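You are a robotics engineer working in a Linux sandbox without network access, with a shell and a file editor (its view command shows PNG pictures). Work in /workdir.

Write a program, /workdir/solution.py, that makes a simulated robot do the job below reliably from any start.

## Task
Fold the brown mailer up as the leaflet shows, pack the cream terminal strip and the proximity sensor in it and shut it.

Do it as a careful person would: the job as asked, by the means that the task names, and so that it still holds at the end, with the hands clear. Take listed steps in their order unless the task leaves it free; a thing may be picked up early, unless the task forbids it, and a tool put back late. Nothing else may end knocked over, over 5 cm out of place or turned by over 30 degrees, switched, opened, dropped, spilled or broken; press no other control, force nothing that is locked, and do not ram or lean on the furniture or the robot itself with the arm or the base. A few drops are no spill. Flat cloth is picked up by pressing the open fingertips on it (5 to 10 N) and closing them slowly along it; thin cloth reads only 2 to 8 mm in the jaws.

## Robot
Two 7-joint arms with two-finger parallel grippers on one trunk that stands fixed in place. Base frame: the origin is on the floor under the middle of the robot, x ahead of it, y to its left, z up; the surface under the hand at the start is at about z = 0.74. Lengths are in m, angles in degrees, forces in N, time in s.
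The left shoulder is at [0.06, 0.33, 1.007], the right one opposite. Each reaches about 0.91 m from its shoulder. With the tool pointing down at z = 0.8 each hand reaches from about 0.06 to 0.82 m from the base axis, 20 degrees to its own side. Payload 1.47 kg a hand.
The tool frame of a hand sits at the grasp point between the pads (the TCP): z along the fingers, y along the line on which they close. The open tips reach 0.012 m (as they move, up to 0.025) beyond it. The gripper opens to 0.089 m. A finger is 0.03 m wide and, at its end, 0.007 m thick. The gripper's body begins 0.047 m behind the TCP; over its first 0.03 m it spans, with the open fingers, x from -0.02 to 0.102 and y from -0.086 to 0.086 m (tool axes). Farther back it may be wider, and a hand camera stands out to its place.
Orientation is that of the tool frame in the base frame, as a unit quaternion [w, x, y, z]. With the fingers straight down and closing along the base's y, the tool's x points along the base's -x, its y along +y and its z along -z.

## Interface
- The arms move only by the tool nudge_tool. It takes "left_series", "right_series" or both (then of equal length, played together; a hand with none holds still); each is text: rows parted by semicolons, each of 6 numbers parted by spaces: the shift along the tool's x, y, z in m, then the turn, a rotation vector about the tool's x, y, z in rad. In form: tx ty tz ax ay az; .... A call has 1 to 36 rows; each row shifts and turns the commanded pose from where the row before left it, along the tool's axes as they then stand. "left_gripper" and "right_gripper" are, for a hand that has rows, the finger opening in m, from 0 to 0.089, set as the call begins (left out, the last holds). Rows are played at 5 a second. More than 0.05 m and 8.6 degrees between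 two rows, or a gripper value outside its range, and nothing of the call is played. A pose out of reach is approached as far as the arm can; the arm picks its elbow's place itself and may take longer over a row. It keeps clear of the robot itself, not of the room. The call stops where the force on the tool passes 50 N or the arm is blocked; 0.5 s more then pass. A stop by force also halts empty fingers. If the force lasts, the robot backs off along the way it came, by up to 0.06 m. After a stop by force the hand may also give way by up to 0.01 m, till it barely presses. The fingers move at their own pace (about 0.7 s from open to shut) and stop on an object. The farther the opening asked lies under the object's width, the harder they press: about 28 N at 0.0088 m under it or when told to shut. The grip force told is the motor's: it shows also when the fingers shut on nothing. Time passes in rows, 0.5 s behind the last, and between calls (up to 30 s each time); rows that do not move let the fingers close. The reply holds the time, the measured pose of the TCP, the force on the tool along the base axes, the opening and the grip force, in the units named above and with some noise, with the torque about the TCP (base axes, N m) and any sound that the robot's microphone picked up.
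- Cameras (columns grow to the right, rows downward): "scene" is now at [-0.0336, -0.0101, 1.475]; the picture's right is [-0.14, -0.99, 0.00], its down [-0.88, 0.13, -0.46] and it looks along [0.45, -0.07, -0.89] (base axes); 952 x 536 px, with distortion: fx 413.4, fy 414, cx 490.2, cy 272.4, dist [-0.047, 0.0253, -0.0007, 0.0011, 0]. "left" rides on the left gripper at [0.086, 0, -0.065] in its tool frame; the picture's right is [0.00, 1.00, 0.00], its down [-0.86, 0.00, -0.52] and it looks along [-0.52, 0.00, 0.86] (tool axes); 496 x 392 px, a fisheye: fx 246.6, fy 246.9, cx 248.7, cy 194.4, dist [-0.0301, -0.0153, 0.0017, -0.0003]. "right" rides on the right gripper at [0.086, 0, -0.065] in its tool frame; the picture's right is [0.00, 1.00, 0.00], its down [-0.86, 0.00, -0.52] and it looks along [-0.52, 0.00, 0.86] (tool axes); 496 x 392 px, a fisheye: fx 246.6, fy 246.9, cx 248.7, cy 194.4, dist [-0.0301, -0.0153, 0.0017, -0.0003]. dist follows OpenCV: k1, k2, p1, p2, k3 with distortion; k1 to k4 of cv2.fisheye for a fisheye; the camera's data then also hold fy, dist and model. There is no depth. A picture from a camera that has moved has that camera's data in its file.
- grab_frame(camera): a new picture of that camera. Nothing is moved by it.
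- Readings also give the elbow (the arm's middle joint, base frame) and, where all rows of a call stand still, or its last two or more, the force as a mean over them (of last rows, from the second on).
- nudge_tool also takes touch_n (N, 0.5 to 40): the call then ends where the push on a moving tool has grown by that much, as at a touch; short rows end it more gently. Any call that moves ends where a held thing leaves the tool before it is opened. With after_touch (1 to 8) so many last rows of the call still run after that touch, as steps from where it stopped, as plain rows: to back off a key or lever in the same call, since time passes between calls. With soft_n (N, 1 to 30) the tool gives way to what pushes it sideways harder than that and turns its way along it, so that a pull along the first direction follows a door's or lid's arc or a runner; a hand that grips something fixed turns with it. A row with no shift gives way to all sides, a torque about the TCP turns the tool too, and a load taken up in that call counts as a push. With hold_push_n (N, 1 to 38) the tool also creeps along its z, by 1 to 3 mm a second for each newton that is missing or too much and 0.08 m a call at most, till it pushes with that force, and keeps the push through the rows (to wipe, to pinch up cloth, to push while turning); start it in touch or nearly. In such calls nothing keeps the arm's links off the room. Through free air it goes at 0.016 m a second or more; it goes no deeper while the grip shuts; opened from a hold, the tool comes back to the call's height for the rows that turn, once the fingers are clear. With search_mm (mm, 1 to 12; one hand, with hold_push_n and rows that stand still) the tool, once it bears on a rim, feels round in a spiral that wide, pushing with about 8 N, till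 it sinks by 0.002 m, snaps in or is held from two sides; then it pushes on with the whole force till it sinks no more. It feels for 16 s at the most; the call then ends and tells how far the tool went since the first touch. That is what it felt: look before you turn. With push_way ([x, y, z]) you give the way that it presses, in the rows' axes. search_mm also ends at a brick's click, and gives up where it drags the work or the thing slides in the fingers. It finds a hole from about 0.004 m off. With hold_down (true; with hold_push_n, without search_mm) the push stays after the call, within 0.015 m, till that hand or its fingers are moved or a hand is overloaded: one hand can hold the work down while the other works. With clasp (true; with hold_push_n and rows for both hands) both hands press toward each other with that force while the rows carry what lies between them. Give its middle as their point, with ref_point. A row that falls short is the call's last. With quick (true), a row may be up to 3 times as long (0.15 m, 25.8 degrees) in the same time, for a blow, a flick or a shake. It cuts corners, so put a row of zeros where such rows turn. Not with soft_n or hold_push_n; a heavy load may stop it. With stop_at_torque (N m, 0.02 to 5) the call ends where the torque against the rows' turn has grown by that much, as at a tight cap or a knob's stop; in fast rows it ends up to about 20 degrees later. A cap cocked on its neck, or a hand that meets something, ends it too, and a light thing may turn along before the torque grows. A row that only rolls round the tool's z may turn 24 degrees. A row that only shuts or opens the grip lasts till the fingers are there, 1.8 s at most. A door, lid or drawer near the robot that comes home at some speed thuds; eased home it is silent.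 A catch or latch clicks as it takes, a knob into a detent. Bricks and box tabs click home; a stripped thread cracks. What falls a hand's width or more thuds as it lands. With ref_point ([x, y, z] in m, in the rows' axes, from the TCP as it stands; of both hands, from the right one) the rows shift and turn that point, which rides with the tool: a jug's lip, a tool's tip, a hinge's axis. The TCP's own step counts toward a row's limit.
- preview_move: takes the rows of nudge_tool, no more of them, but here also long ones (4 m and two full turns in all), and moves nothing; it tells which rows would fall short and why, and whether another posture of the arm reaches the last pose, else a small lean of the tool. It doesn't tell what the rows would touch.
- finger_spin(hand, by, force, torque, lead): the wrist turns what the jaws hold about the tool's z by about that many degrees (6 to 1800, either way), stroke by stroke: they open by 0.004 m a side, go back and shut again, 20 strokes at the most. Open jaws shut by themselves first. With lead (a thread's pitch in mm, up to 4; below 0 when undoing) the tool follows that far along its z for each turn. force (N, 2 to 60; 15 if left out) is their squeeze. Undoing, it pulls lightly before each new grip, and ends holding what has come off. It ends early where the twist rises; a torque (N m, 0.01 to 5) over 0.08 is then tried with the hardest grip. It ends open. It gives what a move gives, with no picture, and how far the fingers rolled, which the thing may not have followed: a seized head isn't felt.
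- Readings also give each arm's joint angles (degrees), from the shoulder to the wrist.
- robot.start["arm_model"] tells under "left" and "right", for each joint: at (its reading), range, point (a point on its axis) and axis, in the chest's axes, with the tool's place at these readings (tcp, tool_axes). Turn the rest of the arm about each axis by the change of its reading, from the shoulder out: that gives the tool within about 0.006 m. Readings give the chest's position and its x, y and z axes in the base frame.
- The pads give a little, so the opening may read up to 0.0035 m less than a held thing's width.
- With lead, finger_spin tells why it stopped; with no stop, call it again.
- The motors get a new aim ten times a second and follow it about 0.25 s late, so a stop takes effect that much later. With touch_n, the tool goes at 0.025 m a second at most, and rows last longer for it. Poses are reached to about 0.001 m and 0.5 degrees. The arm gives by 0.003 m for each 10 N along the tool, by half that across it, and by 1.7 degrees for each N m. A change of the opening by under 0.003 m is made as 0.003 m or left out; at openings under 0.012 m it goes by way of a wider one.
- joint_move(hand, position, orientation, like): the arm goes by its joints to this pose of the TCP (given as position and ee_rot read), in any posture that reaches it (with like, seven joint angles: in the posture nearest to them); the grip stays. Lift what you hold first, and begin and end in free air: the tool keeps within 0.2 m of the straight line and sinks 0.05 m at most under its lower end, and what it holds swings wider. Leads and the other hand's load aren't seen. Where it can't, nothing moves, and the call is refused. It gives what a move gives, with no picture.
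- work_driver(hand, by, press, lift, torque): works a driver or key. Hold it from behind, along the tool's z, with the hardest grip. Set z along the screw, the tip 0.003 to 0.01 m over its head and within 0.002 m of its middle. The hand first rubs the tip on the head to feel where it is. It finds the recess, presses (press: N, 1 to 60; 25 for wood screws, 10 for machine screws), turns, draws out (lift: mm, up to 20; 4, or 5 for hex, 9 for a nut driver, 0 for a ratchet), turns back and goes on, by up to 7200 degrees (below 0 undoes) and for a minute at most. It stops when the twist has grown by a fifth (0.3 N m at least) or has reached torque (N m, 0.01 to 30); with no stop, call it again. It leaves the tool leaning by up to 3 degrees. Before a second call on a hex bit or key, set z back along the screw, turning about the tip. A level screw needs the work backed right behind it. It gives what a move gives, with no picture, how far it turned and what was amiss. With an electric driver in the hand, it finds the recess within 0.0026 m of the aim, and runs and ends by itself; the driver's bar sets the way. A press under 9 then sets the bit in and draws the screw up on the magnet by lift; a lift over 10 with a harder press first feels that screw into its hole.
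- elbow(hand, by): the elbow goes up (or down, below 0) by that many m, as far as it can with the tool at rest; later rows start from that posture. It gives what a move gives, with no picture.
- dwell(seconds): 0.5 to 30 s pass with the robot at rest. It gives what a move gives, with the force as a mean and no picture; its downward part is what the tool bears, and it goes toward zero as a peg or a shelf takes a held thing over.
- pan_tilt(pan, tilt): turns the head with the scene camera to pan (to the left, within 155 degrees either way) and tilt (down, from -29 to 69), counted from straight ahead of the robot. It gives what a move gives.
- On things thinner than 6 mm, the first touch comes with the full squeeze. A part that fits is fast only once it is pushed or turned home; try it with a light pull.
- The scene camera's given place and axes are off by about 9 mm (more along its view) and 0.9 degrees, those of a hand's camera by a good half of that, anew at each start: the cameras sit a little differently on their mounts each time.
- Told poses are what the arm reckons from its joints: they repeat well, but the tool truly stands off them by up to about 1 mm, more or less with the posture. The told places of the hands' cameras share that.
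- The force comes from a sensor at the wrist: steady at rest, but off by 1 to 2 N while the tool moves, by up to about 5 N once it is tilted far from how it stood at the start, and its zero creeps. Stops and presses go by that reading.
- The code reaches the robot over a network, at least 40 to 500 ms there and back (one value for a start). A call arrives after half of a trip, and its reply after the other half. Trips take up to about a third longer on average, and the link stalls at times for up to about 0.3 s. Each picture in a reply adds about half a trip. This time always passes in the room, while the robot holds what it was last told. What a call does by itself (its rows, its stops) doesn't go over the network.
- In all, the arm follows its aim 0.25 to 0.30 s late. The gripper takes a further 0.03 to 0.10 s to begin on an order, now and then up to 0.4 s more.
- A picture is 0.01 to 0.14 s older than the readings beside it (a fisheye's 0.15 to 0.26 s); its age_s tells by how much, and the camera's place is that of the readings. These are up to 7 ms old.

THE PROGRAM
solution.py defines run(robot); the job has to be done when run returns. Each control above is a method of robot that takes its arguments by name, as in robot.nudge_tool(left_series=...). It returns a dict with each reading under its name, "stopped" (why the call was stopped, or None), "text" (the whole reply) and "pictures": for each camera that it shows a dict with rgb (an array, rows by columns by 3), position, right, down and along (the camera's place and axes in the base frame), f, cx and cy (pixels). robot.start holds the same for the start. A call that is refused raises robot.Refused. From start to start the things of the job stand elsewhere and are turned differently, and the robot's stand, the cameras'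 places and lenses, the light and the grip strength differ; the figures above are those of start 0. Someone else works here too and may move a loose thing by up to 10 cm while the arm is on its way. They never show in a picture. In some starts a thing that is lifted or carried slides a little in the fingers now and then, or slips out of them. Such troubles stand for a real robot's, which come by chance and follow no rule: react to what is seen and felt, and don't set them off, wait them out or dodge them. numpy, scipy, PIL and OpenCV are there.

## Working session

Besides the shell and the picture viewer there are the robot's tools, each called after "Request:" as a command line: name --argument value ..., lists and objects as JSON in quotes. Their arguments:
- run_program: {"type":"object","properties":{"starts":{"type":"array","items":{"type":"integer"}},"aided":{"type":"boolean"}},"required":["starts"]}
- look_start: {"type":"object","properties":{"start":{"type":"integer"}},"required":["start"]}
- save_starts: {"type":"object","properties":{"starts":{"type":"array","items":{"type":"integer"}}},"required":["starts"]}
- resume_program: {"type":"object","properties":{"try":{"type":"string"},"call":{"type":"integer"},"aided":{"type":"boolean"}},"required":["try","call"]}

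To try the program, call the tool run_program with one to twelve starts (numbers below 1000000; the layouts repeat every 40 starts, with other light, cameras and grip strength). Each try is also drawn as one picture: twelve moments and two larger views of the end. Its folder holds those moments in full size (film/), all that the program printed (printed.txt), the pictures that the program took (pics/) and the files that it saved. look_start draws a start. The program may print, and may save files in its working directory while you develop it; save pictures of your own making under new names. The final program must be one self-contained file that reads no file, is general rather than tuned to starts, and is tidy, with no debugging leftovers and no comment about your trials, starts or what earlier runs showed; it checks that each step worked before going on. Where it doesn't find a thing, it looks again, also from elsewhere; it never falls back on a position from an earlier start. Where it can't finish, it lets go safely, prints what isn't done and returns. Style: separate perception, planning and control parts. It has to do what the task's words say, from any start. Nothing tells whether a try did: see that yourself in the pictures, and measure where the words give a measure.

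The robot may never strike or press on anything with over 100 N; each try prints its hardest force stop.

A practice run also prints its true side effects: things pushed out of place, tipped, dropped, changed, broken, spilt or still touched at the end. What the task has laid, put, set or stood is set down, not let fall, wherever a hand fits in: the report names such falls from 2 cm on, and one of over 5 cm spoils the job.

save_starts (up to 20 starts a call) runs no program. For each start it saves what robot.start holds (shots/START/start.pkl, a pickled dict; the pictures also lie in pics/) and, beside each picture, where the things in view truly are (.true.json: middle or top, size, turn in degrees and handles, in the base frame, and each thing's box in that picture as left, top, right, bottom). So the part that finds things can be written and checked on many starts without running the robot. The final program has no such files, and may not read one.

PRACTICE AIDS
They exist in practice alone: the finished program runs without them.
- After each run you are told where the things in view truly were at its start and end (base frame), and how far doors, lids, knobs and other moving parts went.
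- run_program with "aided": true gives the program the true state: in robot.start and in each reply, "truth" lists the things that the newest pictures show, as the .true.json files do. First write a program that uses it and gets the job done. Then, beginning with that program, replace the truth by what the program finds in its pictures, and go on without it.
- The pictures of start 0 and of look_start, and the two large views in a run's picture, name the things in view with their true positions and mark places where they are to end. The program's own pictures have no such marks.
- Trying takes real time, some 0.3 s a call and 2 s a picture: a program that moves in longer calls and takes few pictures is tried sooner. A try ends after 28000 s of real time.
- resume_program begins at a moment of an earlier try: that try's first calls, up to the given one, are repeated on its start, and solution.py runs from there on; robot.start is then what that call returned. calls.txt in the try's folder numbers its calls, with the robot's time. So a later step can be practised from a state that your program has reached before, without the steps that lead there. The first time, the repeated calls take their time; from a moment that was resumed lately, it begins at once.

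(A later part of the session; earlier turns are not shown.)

```bash
cd /workdir; for r in 030 031 032 033 034 035 036 039 040 041; do echo "#### $r"; ls runs/${r}_start6 | tr '\n' ' '; echo; awk '/^def run/{f=1} f' runs/${r}_start6/solution.py | cut -c1-260; done 2>/dev/null | head -230
```

```text
#### 030
b.pkl b.png calls.txt film film.png l.pkl l.png pics printed.txt r.pkl r.png solution.py 
def run(robot):
    g = Rig(robot); g.quiet = True
    M = locate(g)
    s = -1; A, B = HAND[s], HAND[-s]
    for i in range(6):
        g.wait(3); note(g, M, 'w %.1f' % (1000 * g.last[A + '_opening']), A)
    g.snap('left', 'l'); g.snap('right', 'r')
    g.shift(A, [0, 0, -.006], step=.002); note(g, M, 'down %.1f' % (1000 * g.last[A + '_opening']), A)
    g.grip(A, 0); g.wait(3); note(g, M, 'w %.1f' % (1000 * g.last[A + '_opening']), A)
    g.grip(A, .03); note(g, M, 'open', A)
    g.shift(A, [0, 0, .1]); note(g, M, 'away', A)
    g.snap('right', 'b')
    locate(g)
#### 031
b.pkl b.png calls.txt film film.png l.pkl l.png pics printed.txt r.pkl r.png solution.py 
def run(robot):
    g = Rig(robot); g.quiet = True
    M = locate(g)
    s = -1; A, B = HAND[s], HAND[-s]
    def P(x, z, ph): return at(M, (x, s * 89.8, z), ry(-ph) @ DOWN, TIP)
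    g.go(A, [P(-5, 28, 0)], grip=.013); note(g, M, 'o %.1f' % (1000 * g.last[A + '_opening']), A)
    g.go(A, [P(26, 32, 35)], step=.006, rot=4); note(g, M, 'pitched', A)
    for z in (26, 23, 20, 18, 16, 14, 12):
        g.go(A, [P(26, z, 35)], step=.002); note(g, M, 'z %d' % z, A)
        if g.F(A)[2] > 20: break
    for i in range(3):
        g.wait(3); note(g, M, 'w %.1f' % (1000 * g.last[A + '_opening']), A)
    g.snap('left', 'l'); g.snap('right', 'r')
    g.grip(A, 0.005); g.wait(3); note(g, M, 'w %.1f' % (1000 * g.last[A + '_opening']), A)
    g.grip(A, .03); note(g, M, 'open', A)
    g.shift(A, [0, 0, .1]); note(g, M, 'away', A)
    g.snap('right', 'b')
    locate(g)
#### 032
calls.txt film film.png pics printed.txt solution.py 
def run(robot):
    g = Rig(robot); g.quiet = True
    M = locate(g)
    s = -1; A, B = HAND[s], HAND[-s]
    H = SIDE(s, 30)
    g.go(A, [M.tip((0, s * 190, 90), H)], grip=0)
    hold(g, M, A, 0, s * 135, H, 12, z=5); note(g, M, 'held', A)
    g.grip(B, .03); g.shift(B, [0, 0, .06]); note(g, M, 'free', B)
    pinch_tuck(g, M, -s, 76)
    unhold(g, A)
    raise_side(g, M, s)
    roll_in(g, M, s)
    g.grip(A, .03); note(g, M, 'open', A)
    g.grip(B, .05); note(g, M, 'open', B); g.wait(5)
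    locate(g)
#### 033
calls.txt film film.png pics printed.txt solution.py 
def run(robot):
    g = Rig(robot); g.quiet = True
    M = locate(g)
    s = -1; A, B = HAND[s], HAND[-s]
    H = SIDE(s, 30)
    g.go(A, [M.tip((0, s * 190, 90), H)], grip=0)
    hold(g, M, A, 0, s * 135, H, 12, z=5); note(g, M, 'held', A)
    g.grip(B, .03); g.shift(B, [0, 0, .06]); note(g, M, 'free', B)
    pinch_tuck(g, M, -s, 76)
    unhold(g, A)
    raise_side(g, M, s)
    roll_in(g, M, s)
    g.grip(A, .03); note(g, M, 'open', A)
    g.grip(B, .05); note(g, M, 'open', B); g.wait(5)
    locate(g)
#### 034
calls.txt film film.png pics printed.txt solution.py 
def run(robot):
    g = Rig(robot); g.quiet = True
    M = locate(g)
    s = -1; A, B = HAND[s], HAND[-s]
    def P(x, z, ph): return at(M, (x, s * 89.8, z), ry(-ph) @ DOWN, TIP)
    o = lambda: '%.1f' % (1000 * g.last[A + '_opening'])
    g.go(A, [P(-5, 20, 10)])
    for i in range(2):
        g.grip(A, .004); note(g, M, 'sq ' + o(), A)
        g.wait(2); note(g, M, 'w ' + o(), A)
        g.grip(A, .016); note(g, M, 'open', A)
    print(g.last['text'][-300:])
    g.go(A, [P(0, 80, 10)]); g.grip(A, 0)
    g.go(A, [P(0, 50, 10)], step=.002, touch_n=10); note(g, M, 'top', A)
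    g.shift(A, [0, 0, -.004], step=.002); note(g, M, 'top', A)
    g.wait(3); note(g, M, 'top', A)
    g.shift(A, [0, 0, .03]); note(g, M, 'away', A)
    locate(g)
#### 035
calls.txt film film.png pics printed.txt solution.py 
def run(robot):
    g = Rig(robot); g.quiet = True
    M = locate(g)
    s = 1; A, B = HAND[s], HAND[-s]
    sync(g, A); sync(g, B)
    g.shift(B, [-.04, -.05, .06])
    g.jump(B, at(M, (-56.5, -25, 130), rx(20) @ OUT(-1), TIP))
    pinch_front(g, M, -s, be=89)
    g.grip(A, .05); g.shift(A, [0, .03, .07]); g.shift(A, [-.03, .17, -.03]); note(g, M, 'free', A)
    g.jump(A, at(M, (40, s * 220, 120), SIDE(s, 55, 15), TIP))
    fold_ear(g, M, s, 1, 88)
    fold_ear(g, M, s, -1, 89)
    raise_side(g, M, s, 95, 10)
    roll_in(g, M, s)
    g.grip(B, .03); g.shift(B, [0, -.03, .1]); g.wait(5)
    locate(g); print(g.last['left_joint angles'])
#### 036
a.pkl a.png b.pkl b.png calls.txt film film.png pics printed.txt solution.py 
def run(robot):
    g = Rig(robot); g.quiet = True
    M = locate(g)
    sync(g, 'left'); sync(g, 'right')
    g.shift('right', [0, -.10, .06]); g.shift('left', [-.03, .12, .1])
    g.jump('left', at(M, (-40, 140, 270), rx(-20) @ OUT(1), TIP))
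    pinch_tuck(g, M, 1, 89.3)
    fold_wing(g, M, -1)
    g.wait(2)
    g.grip('left', .05); sync(g, 'left'); g.shift('left', [0, .03, .08]);  g.shift('left', [0, .15, 0]); note(g, M, 'let go', 'right', keys=KL)
    fold_wing(g, M, 1)
    g.snap('scene', 'a'); g.snap('left', 'b')
    g.wait(12); note(g, M, 'w', 'right', keys=KL)
#### 039
calls.txt film film.png pics printed.txt solution.py 
def run(robot):
    g = Rig(robot); g.quiet = True
    M = locate(g); s = 1; A, B = 'left', 'right'
    sync(g, 'left'); sync(g, 'right'); g.shift(A, [0, .05, .03])
    g.jump(A, tuck_pinch(M, s, 0, y=150)); print(g.last[A + '_joint angles'])
    g.go(A, [tuck_pinch(M, s, 0)], grip=.03); g.grip(A, 0)
    def rep(tag):
        g.wait(.5); p, R = g.pose(A); T = M.P(*(HINGE + [0, 0, 109.7]))
        m = np.array(g.last[A + '_wrist_torque']) + np.cross(p - T, g.F(A))
        note(g, M, '%s m=%.3f' % (tag, (M.R.T @ m)[1]), A, keys=('lid', 'tuck'))
    rep('0'); a0 = 0
    for a1 in (10, 30, 60, 90, 122, 'w', 115, 108, 100, 90, 80, 70, 80, 90, 100, 110, 122, 75):
        if a1 == 'w': g.wait(12); rep('w'); continue
        g.play({A: [tuck_pinch(M, s, a) for a in lin(a0, a1, 4)]}); rep(str(a1)); a0 = a1
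    print(g.last[A + '_joint angles'])
    g.grip(A, .02); rep('open'); g.go(A, [tuck_pinch(M, s, 75, y=140)]); rep('out')
#### 040
a.pkl a.png b.pkl b.png calls.txt film film.png pics printed.txt solution.py 
def run(robot):
    g = Rig(robot); g.quiet = True
    M = locate(g); s = 1; A, B = 'left', 'right'
    sync(g, 'left'); sync(g, 'right'); g.shift(A, [0, .06, .05])
    fold_wing(g, M, 1)
    g.wait(10)
    leave_wing(g, M, -1); leave_wing(g, M, 1)
    g.shift(A, [0, .03, .15]); g.shift(B, [0, -.03, .1]); g.grip(B, 0)
    M = locate(g)
    H = rx(25) @ rz(180) @ DOWN
    g.jump(B, at(M, (-32, -130, 130), H, TIP)); print(g.last[B + '_joint angles'])
    g.go(B, [at(M, (-32, -89, 95), H, TIP)])
    hold(g, M, B, -32, -89, H, 12, z=67); note(g, M, 'held', B, keys=KL)
    o = .05
    p, R = tuck_pose(M, s, 0, 60, o, -10, y=25)
    g.grip(A, o)
    g.jump(A, (p + [0, 0, .05], R)); print(g.last[A + '_joint angles'])
    g.go(A, [(p, R)]); note(g, M, 'above', A, keys=KL)
    a0 = 60
    for a1 in (90, 105, 114):
        g.play({A: [tuck_pose(M, s, 0, a, o, -10 - max(0, a - 90) * .6, y=25) for a in lin(a0, a1, 4)]}); note(g, M, 'tuck %d' % a1, A, keys=KL); a0 = a1
    a0 = 0
    for a1 in (10, 25, 40, 50, 56, 60, 64):
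        g.play({A: [tuck_pose(M, s, a, 114, o, a - 25 - a * .1, y=25) for a in lin(a0, a1, 2.5)]}); note(g, M, 'lid %d' % a1, A, keys=KL); a0 = a1
    g.snap('scene', 'a'); g.snap('right', 'b')
#### 041
a.pkl a.png b.pkl b.png calls.txt film film.png pics printed.txt solution.py 
def run(robot):
    g = Rig(robot); g.quiet = True
    M = locate(g); s = 1; A, B = 'left', 'right'
    M.R = rz(23.1); M.o = np.array([.4899, .089, .74])
    sync(g, 'left'); sync(g, 'right')
    o = .05
    g.play({A: [tuck_pose(M, s, a, 114, o, a - 25 - a * .1, y=25, r=43 - (a - 64)) for a in lin(64, 69, 1)]}); note(g, M, 'lid', A, keys=KL)
    unhold(g, B, .04); note(g, M, 'R off', A, keys=KL)
    H = rx(30) @ rz(180) @ DOWN
    def P(l, r=95, up=0):
        c, sn = cs(l)
        return at(M, HINGE + [0, -50, 0] + r * np.array([-sn, 0, c]) + (3 + up) * np.array([c, 0, sn]), ry(90 - l) @ H, TIP)
    g.go(B, [at(M, (-30, -110, 135), H, TIP), P(64, up=15)])
    g.go(B, [P(72)], step=.002, touch_n=2); note(g, M, 'R on', B, keys=KL)
    p, R = g.cmd[A]
    g.go(A, [(p + M.R @ [-.008, 0, .004], R)], grip=.062); note(g, M, 'L open', B, keys=KL)
    g.shift(A, M.R @ [-.04, .02, .07]); g.shift(A, [0, .1, .03]); note(g, M, 'L off', B, keys=KL)
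    for l in (72, 78, 84, 88, 92):
        g.go(B, [P(l)], step=.002, touch_n=15); note(g, M, 'press %d' % l, B, keys=KL)
    g.wait(12); note(g, M, 'w', B, keys=KL)
    g.go(B, [P(80)], step=.002); note(g, M, 'up', B, keys=KL)
    g.shift(B, [0, -.03, .06]); g.wait(5); note(g, M, 'off', B, keys=KL)
    g.snap('scene', 'a'); g.snap('right', 'b')
```

View /workdir/start0/pics/000_scene.png

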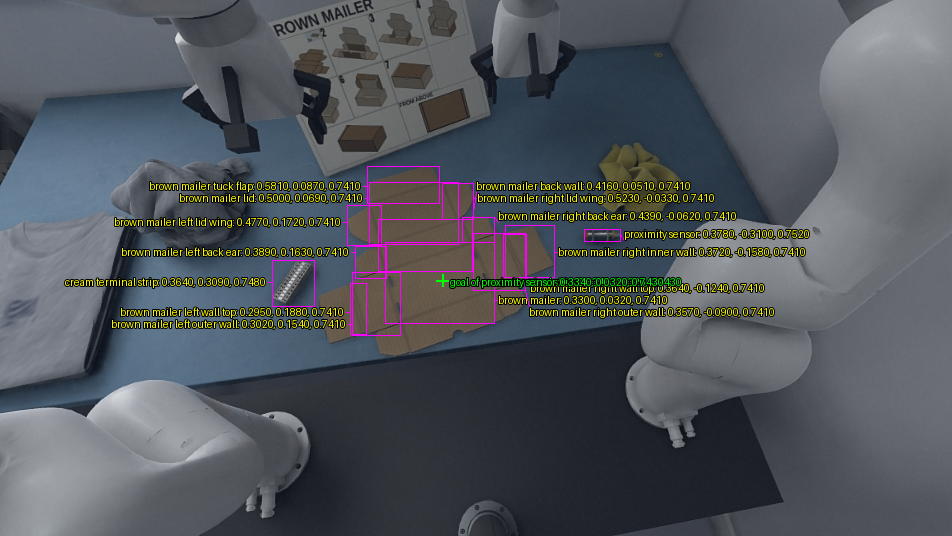

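```bash
cd /workdir; for r in 018 019 020 021 022 023 024 025 026 027 028 029; do echo "#### $r"; head -3 runs/${r}_start6/calls.txt | cut -c1-150; wc -l runs/${r}_start6/calls.txt; awk '/^def run/{f=1} f' runs/${r}_start6/solution.py | cut -c1-220; done 2>/dev/null | head -260
```

```text
#### 018
1 1.7 s nudge_tool
2 3.2 s nudge_tool
3 9.5 s joint_move
24 runs/018_start6/calls.txt
def run(robot):
    g = Rig(robot); M = Frame(robot.start)
    g.quiet = True
    o = 0.04
    g.grip('left', 0); g.grip('right', o)
    g.jump('left', M.tip((85, 30, 150), RL))
    g.jump('right', M.tip((-140, -10, 120), DOWN))
    hold(g, M, 'left', 85, 0, RL, 25)
    off = [-0.015, 0, tiplen(o)]
    robot.grab_frame(camera='scene')
    def sh(tag=''): 
        r = g.last; T = tr(r); p = where(g, M, 'right', off); m = T['brown mailer']
        a = T['brown mailer front wall']['now']; b = T['brown mailer back wall']['now']
        e = np.array([56.5, 1.5]) + 113 * np.array([-np.cos(np.radians(b)), np.sin(np.radians(b))]) + 61 * np.array([-np.cos(np.radians(a + b)), np.sin(np.radians(a + b))])
        print(tag, p[[0, 2]], g.F('right')[[0, 2]], g.F('left'), m['centre'][0], m['tilt'], 'F', a, 'B', b, 'rel', p[[0, 2]] - e)
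    y = 0
    W = ry(1) @ DOWN
    g.go('right', [at(M, (-123, y, 12), W, off)])
    r = g.go('right', [at(M, (-123, y, -5), W, off)], step=0.002, touch_n=2)
    z0 = where(g, M, 'right', off)[2]; print(z0)
    pre = 3
    g.go('right', [at(M, (-121, y, z0 + .3), W, off)])
    g.go('right', [at(M, (-117.3 + pre, y, z0 + .3), W, off)], step=0.001); sh()
    def pt(a):
        r = 173.8 - pre - min(a, 20) / 20
        return at(M, (56.5 - r * np.cos(np.radians(a)), y, z0 + .3 + r * np.sin(np.radians(a))), ry(min(a, 20)) @ W, off)
    for a0, a1, n in ((0, 3, 6), (3, 10, 6), (10, 20, 6), (20, 30, 6), (30, 40, 6), (40, 55, 8)):
        g.play({'right': [pt(a) for a in np.linspace(a0, a1, n + 1)[1:]]}); sh(a1)
    g.play({'right': [pt(a) for a in np.linspace(55, 40, 6)[1:]]}); sh()
    g.shift('right', [-0.02, 0, 0]); sh()
    show(robot.grab_frame(camera='scene'))
#### 019
1 1.7 s nudge_tool
2 3.2 s nudge_tool
3 8.7 s joint_move
79 runs/019_start6/calls.txt
def run(robot):
    g = Rig(robot); M = Frame(robot.start)
    g.quiet = True
    o = 0.04
    g.grip('left', 0); g.grip('right', o)
    HL = rx(-30) @ RL
    g.jump('left', M.tip((85, 60, 150), HL))
    g.jump('right', M.tip((-140, -10, 120), DOWN))
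    hold(g, M, 'left', 85, 12, HL, 25)
    robot.grab_frame(camera='scene')
    def sh(tag=''): 
        r = g.last; T = tr(r); p = where(g, M, 'right', off); m = T['brown mailer']
        a = T['brown mailer front wall']['now']; b = T['brown mailer back wall']['now']
        e = np.array([56.5, 1.5]) + 113 * np.array([-np.cos(np.radians(b)), np.sin(np.radians(b))]) + 61 * np.array([-np.cos(np.radians(a + b)), np.sin(np.radians(a + b))])
        print(tag, p[[0, 2]], g.F('right')[[0, 2]], g.F('left'), m['centre'][0], 'F', a, 'B', b, 'rel', p[[0, 2]] - e)
    y = 0
    for W, off in ((ry(1) @ DOWN, [-0.015, 0, tiplen(o)]), (ry(-5) @ RR, [0, o / 2, tiplen(o)])):
        g.shift('right', [0, 0, .05])
        g.jump('right', at(M, (-125, y, 60), W, off))
        g.go('right', [at(M, (-123, y, 12), W, off)])
        r = g.go('right', [at(M, (-123, y, -5), W, off)], step=0.002, touch_n=2)
        z0 = where(g, M, 'right', off)[2]; print(z0)
        way = [float(v) for v in W.T @ [1, 0, 0]]
        for N, n in ((4, 10), (6, 10), (6, 5), (8, 10), (8, 5), (11, 10)):
            M = Frame(g.last)
            g.go('right', [at(M, (-121, y, z0 + .3), W, off)])
            g.go('right', [at(M, (-116, y, z0 + .3), W, off)], step=0.002)
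            g.play({'right': [g.cmd['right']] * 4}, hold_push_n=N, push_way=way); sh((N, n))
            p, R = g.cmd['right']
            g.play({'right': [(p + M.R @ [z * z / 300, 0, z] / 1000, R) for z in np.linspace(0, 30, n + 1)[1:]]}, hold_push_n=N, push_way=way); sh('    ')
            g.cmd['right'] = g.pose('right')
            g.shift('right', [-0.012, 0, -0.015])
#### 020
1 1.7 s nudge_tool
2 3.4 s nudge_tool
3 9.0 s joint_move
33 runs/020_start6/calls.txt
def run(robot):
    g = Rig(robot); M = Frame(robot.start); g.quiet = True
    s = 1; A, B = HAND[s], HAND[-s]
    lift_base(g, M, s)
    show(robot.grab_frame(camera='scene'))
    o = 0.06; W = OUT(s); off = [0, -s * o / 2, tiplen(o)]; y = s * 35
    def pt(a, depth):
        c, sn = cs(a); return at(M, (56.5 - 173.5 * c - 1.5, y, 1.5 + 173.5 * sn - depth), W, off)
    g.go(A, [pt(33, 22)], grip=o); note(g, M, 'behind', A, off)
    a0 = 33
    for a1 in (50, 70, 90, 100, 112):
        g.play({A: [pt(a, 22 - (a - 33) / 8) for a in np.linspace(a0, a1, 8)[1:]]}); note(g, M, 'push %d' % a1, A, off); a0 = a1
    for a1 in (100, 90, 80):
        g.play({A: [pt(a, 12) for a in np.linspace(a0, a1, 4)[1:]]}); note(g, M, 'back %d' % a1, A, off); a0 = a1
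    g.wait(10); note(g, M, 'later', A, off)
    g.snap('scene', 'a')
#### 021
1 1.7 s nudge_tool
2 3.4 s nudge_tool
3 9.0 s joint_move
55 runs/021_start6/calls.txt
def run(robot):
    g = Rig(robot); g.quiet = True
    M = Frame.__new__(Frame); M.o = np.array([.385, -.051, .74]); M.R = rz(-3)
    s = 1; A, B = HAND[s], HAND[-s]
    robot.grab_frame(camera='scene')
    o = 0.06; W = ry(-10) @ OUT(s); off = [0, -s * o / 2, tiplen(o)]; y = s * 35
    def pt(a, depth=20):
        c, sn = cs(a); return at(M, (56.5 - 173.5 * c - 1.5 - depth * .17, y, 1.5 + 173.5 * sn - depth), W, off)
    def sh(t):
        a = ang(g.last); p = where(g, M, A, off); f = M.R.T @ g.F(A)
        print('%s B=%.1f F=%.1f f%s' % (t, a['B'], a['F'], f[[0, 2]]), end=' | ')
    g.go(A, [at(M, (-120, y, 130), W, off), at(M, (-120, y, 45), W, off), pt(20)], grip=o); sh('behind'); print()
    a0 = 20
    for top, hold_s, back in ((55, 0, 22), (70, 0, 30), (70, 20, 30), (90, 0, 40), (110, 0, 50), (110, 20, 50), (110, 0, 50)):
        g.play({A: [pt(a) for a in np.linspace(a0, top, int((top - a0) / 3) + 1)[1:]]})
        if hold_s: sh(top); g.wait(hold_s)
        sh(top)
        m = (top * 2 + back) / 3
        g.play({A: [pt(a) for a in np.linspace(top, m, int((top - m) / 3) + 1)[1:]]}); sh('mid')
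        g.play({A: [pt(a) for a in np.linspace(m, back, int((m - back) / 3) + 1)[1:]]}); sh('back'); a0 = back
        g.wait(5); print(ang(g.last)['B'])
    g.snap('scene', 'a')
#### 022
1 1.7 s nudge_tool
2 3.4 s nudge_tool
3 9.0 s joint_move
72 runs/022_start6/calls.txt
def run(robot):
    g = Rig(robot); g.quiet = True
    M = Frame.__new__(Frame); M.o = np.array([.385, -.051, .74]); M.R = rz(-3)
    s = 1; A, B = HAND[s], HAND[-s]
    robot.grab_frame(camera='scene')
    off = (0, 0, .0245); y = s * 40
    def pin(th, be, r=33):
        c, sn = cs(th); c2, s2 = cs(be)
        return at(M, (56.5 - 113 * c - r * c2, y, 1.5 + 113 * sn + r * s2), ry(be - 90) @ rx(-s * 10) @ OUT(s), off)
    g.shift(A, [-.03, 0, .04])
    g.go(A, [pin(62.4, 63.5, 80)], grip=0.03)
    g.go(A, [pin(62.4, 63.5)], step=0.01); note(g, M, 'over', A)
    g.grip(A, 0); note(g, M, 'pinch %.4f' % g.last[A + '_opening'], A)
    p, R = g.pose(B); g.cmd[B] = p, R
    g.go(B, [(p - R[:, 2] * 0.03, R), (p + M.R @ [0.02, -s * .22, .15], R)]); note(g, M, 'alone', A)
    t0, b0 = 62.4, 63.5
    for t1, b1 in ((45, 65), (30, 70), (15, 80), (0, 90), (0, 110), (0, 90), (0, 70), (0, 60)):
        g.play({A: [pin(t0 + (t1 - t0) * u, b0 + (b1 - b0) * u) for u in np.linspace(0, 1, 9)[1:]]}); note(g, M, '%d %d' % (t1, b1), A); print(g.last[A + '_wrist_torque']); t0, b0 = t1, b1
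    g.grip(A, 0.03); note(g, M, 'open', A)
    g.go(A, [pin(0, 60, 100)])
    show(g.snap('scene', 'a'))
#### 023
1 1.7 s nudge_tool
2 3.4 s nudge_tool
3 9.0 s joint_move
109 runs/023_start6/calls.txt
def run(robot):
    g = Rig(robot); g.quiet = True
    M = Frame.__new__(Frame); M.o = np.array([.384, -.052, .74]); M.R = rz(-3.6)
    s = 1; A, B = HAND[s], HAND[-s]
    robot.grab_frame(camera='scene')
    H = rx(s * 20) @ OUT(-s)
    g.go(B, [M.tip((10, -s * 190, 130), H), M.tip((10, -s * 130, 60), H)])
    hold(g, M, B, 10, -s * 125, H, 25, z=7)
    note(g, M, 'held', B)
    W = rx(-s * 10) @ OUT(s); off = (0, 0, .0245); y = -s * 0
    def pt(a, r=48, t=8):
        c, sn = cs(a); return at(M, (-56.5 - r * c - t * sn, y, 1.5 + r * sn - t * c * (1 if a < 90 else .45)), W, off)
    g.go(A, [M.tip((-125, y, 90), W), M.tip((-125, y, 30), W)], grip=0)
    def sh(t):
        a = ang(g.last); f = M.R.T @ g.F(A)
        print('%s F=%.1f f%s' % (t, a['F'], f[[0, 2]]), end=' | ')
    a0 = 40
    def arc(a1):
        nonlocal a0
        g.play({A: [pt(a) for a in np.linspace(a0, a1, int(abs(a1 - a0) / 4) + 2)[1:]] + [pt(a1)] * 3}); a0 = a1; sh(a1)
    g.go(A, [pt(40)])
    for a in (70, 90, 110, 120, 130, 110, 90, 60): arc(a)
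    print()
    arc(130); g.wait(10); sh('w'); arc(60); print()
    arc(130); g.wait(30); sh('w'); arc(60); print()
    arc(140); arc(150); g.wait(20); sh('w'); arc(70); print()
    arc(160); arc(170); g.wait(20); sh('w'); arc(150); arc(130); arc(110); arc(70); g.wait(30); sh('w'); print()
    show(g.snap('scene', 'a'))
#### 024
1 1.7 s nudge_tool
2 3.4 s nudge_tool
3 9.0 s joint_move
93 runs/024_start6/calls.txt
def run(robot):
    g = Rig(robot); g.quiet = True
    M = locate(g)
    s = 1; A, B = HAND[s], HAND[-s]
    H = rx(s * 20) @ OUT(-s)
    g.go(B, [M.tip((10, -s * 190, 130), H), M.tip((10, -s * 150, 60), H)])
    hold(g, M, B, 0, -s * 135, H, 25, z=7)
    note(g, M, 'held', B)
    over_front(g, M, s)
    M = locate(g)
    over_back(g, M, s)
    g.snap('scene', 'a')
#### 025
1 1.7 s nudge_tool
2 3.4 s nudge_tool
3 9.0 s joint_move
117 runs/025_start6/calls.txt
def run(robot):
    g = Rig(robot); g.quiet = True
    M = locate(g)
    s = 1; A, B = HAND[s], HAND[-s]
    H = rx(s * 30) @ OUT(-s)
    g.go(B, [M.tip((10, -s * 190, 130), H), M.tip((10, -s * 150, 60), H)])
    hold(g, M, B, 0, -s * 143, H, 25, z=10)
    note(g, M, 'held', B)
    over_front(g, M, s)
    M = locate(g)
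    over_back(g, M, s, 143)
    W = rx(-s * 15) @ OUT(s)
    g.go(A, [at(M, (150, 0, 200), ry(25) @ W, TIP), at(M, (150, 0, 270), W, TIP), at(M, (-60, 30, 270), W, TIP)])
    unhold(g, B, .08)
    M = locate(g)
    pinch_front(g, M, s)
    g.snap('scene', 'a')
    fold_ear(g, M, -s, -1)
    fold_ear(g, M, -s, 1)
    locate(g)
#### 026
1 1.7 s nudge_tool
2 3.4 s nudge_tool
3 9.0 s joint_move
115 runs/026_start6/calls.txt
def run(robot):
    g = Rig(robot); g.quiet = True
    M = locate(g)
    s = 1; A, B = HAND[s], HAND[-s]
    g.shift(A, [0, 0, 0.001])
    carry(g, M, s, (0.47, -0.04), 0)
    M = locate(g)
    fold_ear(g, M, -s, -1, 148)
    fold_ear(g, M, -s, 1, 148)
    locate(g)
#### 027
1 1.7 s nudge_tool
2 3.4 s nudge_tool
3 9.0 s joint_move
138 runs/027_start6/calls.txt
def run(robot):
    g = Rig(robot); g.quiet = True
    M = locate(g)
    s = -1; A, B = HAND[s], HAND[-s]
    g.jump(A, at(M, (40, s * 220, 120), SIDE(s, 55, 15), TIP))
    fold_ear(g, M, s, 1, M.ang['B'])
    fold_ear(g, M, s, -1, 90)
    raise_side(g, M, s)
    roll_in(g, M, s)
    g.snap('scene', 'b')
    locate(g)
#### 028
1 1.7 s nudge_tool
2 3.4 s nudge_tool
3 9.0 s joint_move
155 runs/028_start6/calls.txt
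def run(robot):
    g = Rig(robot); g.quiet = True
```

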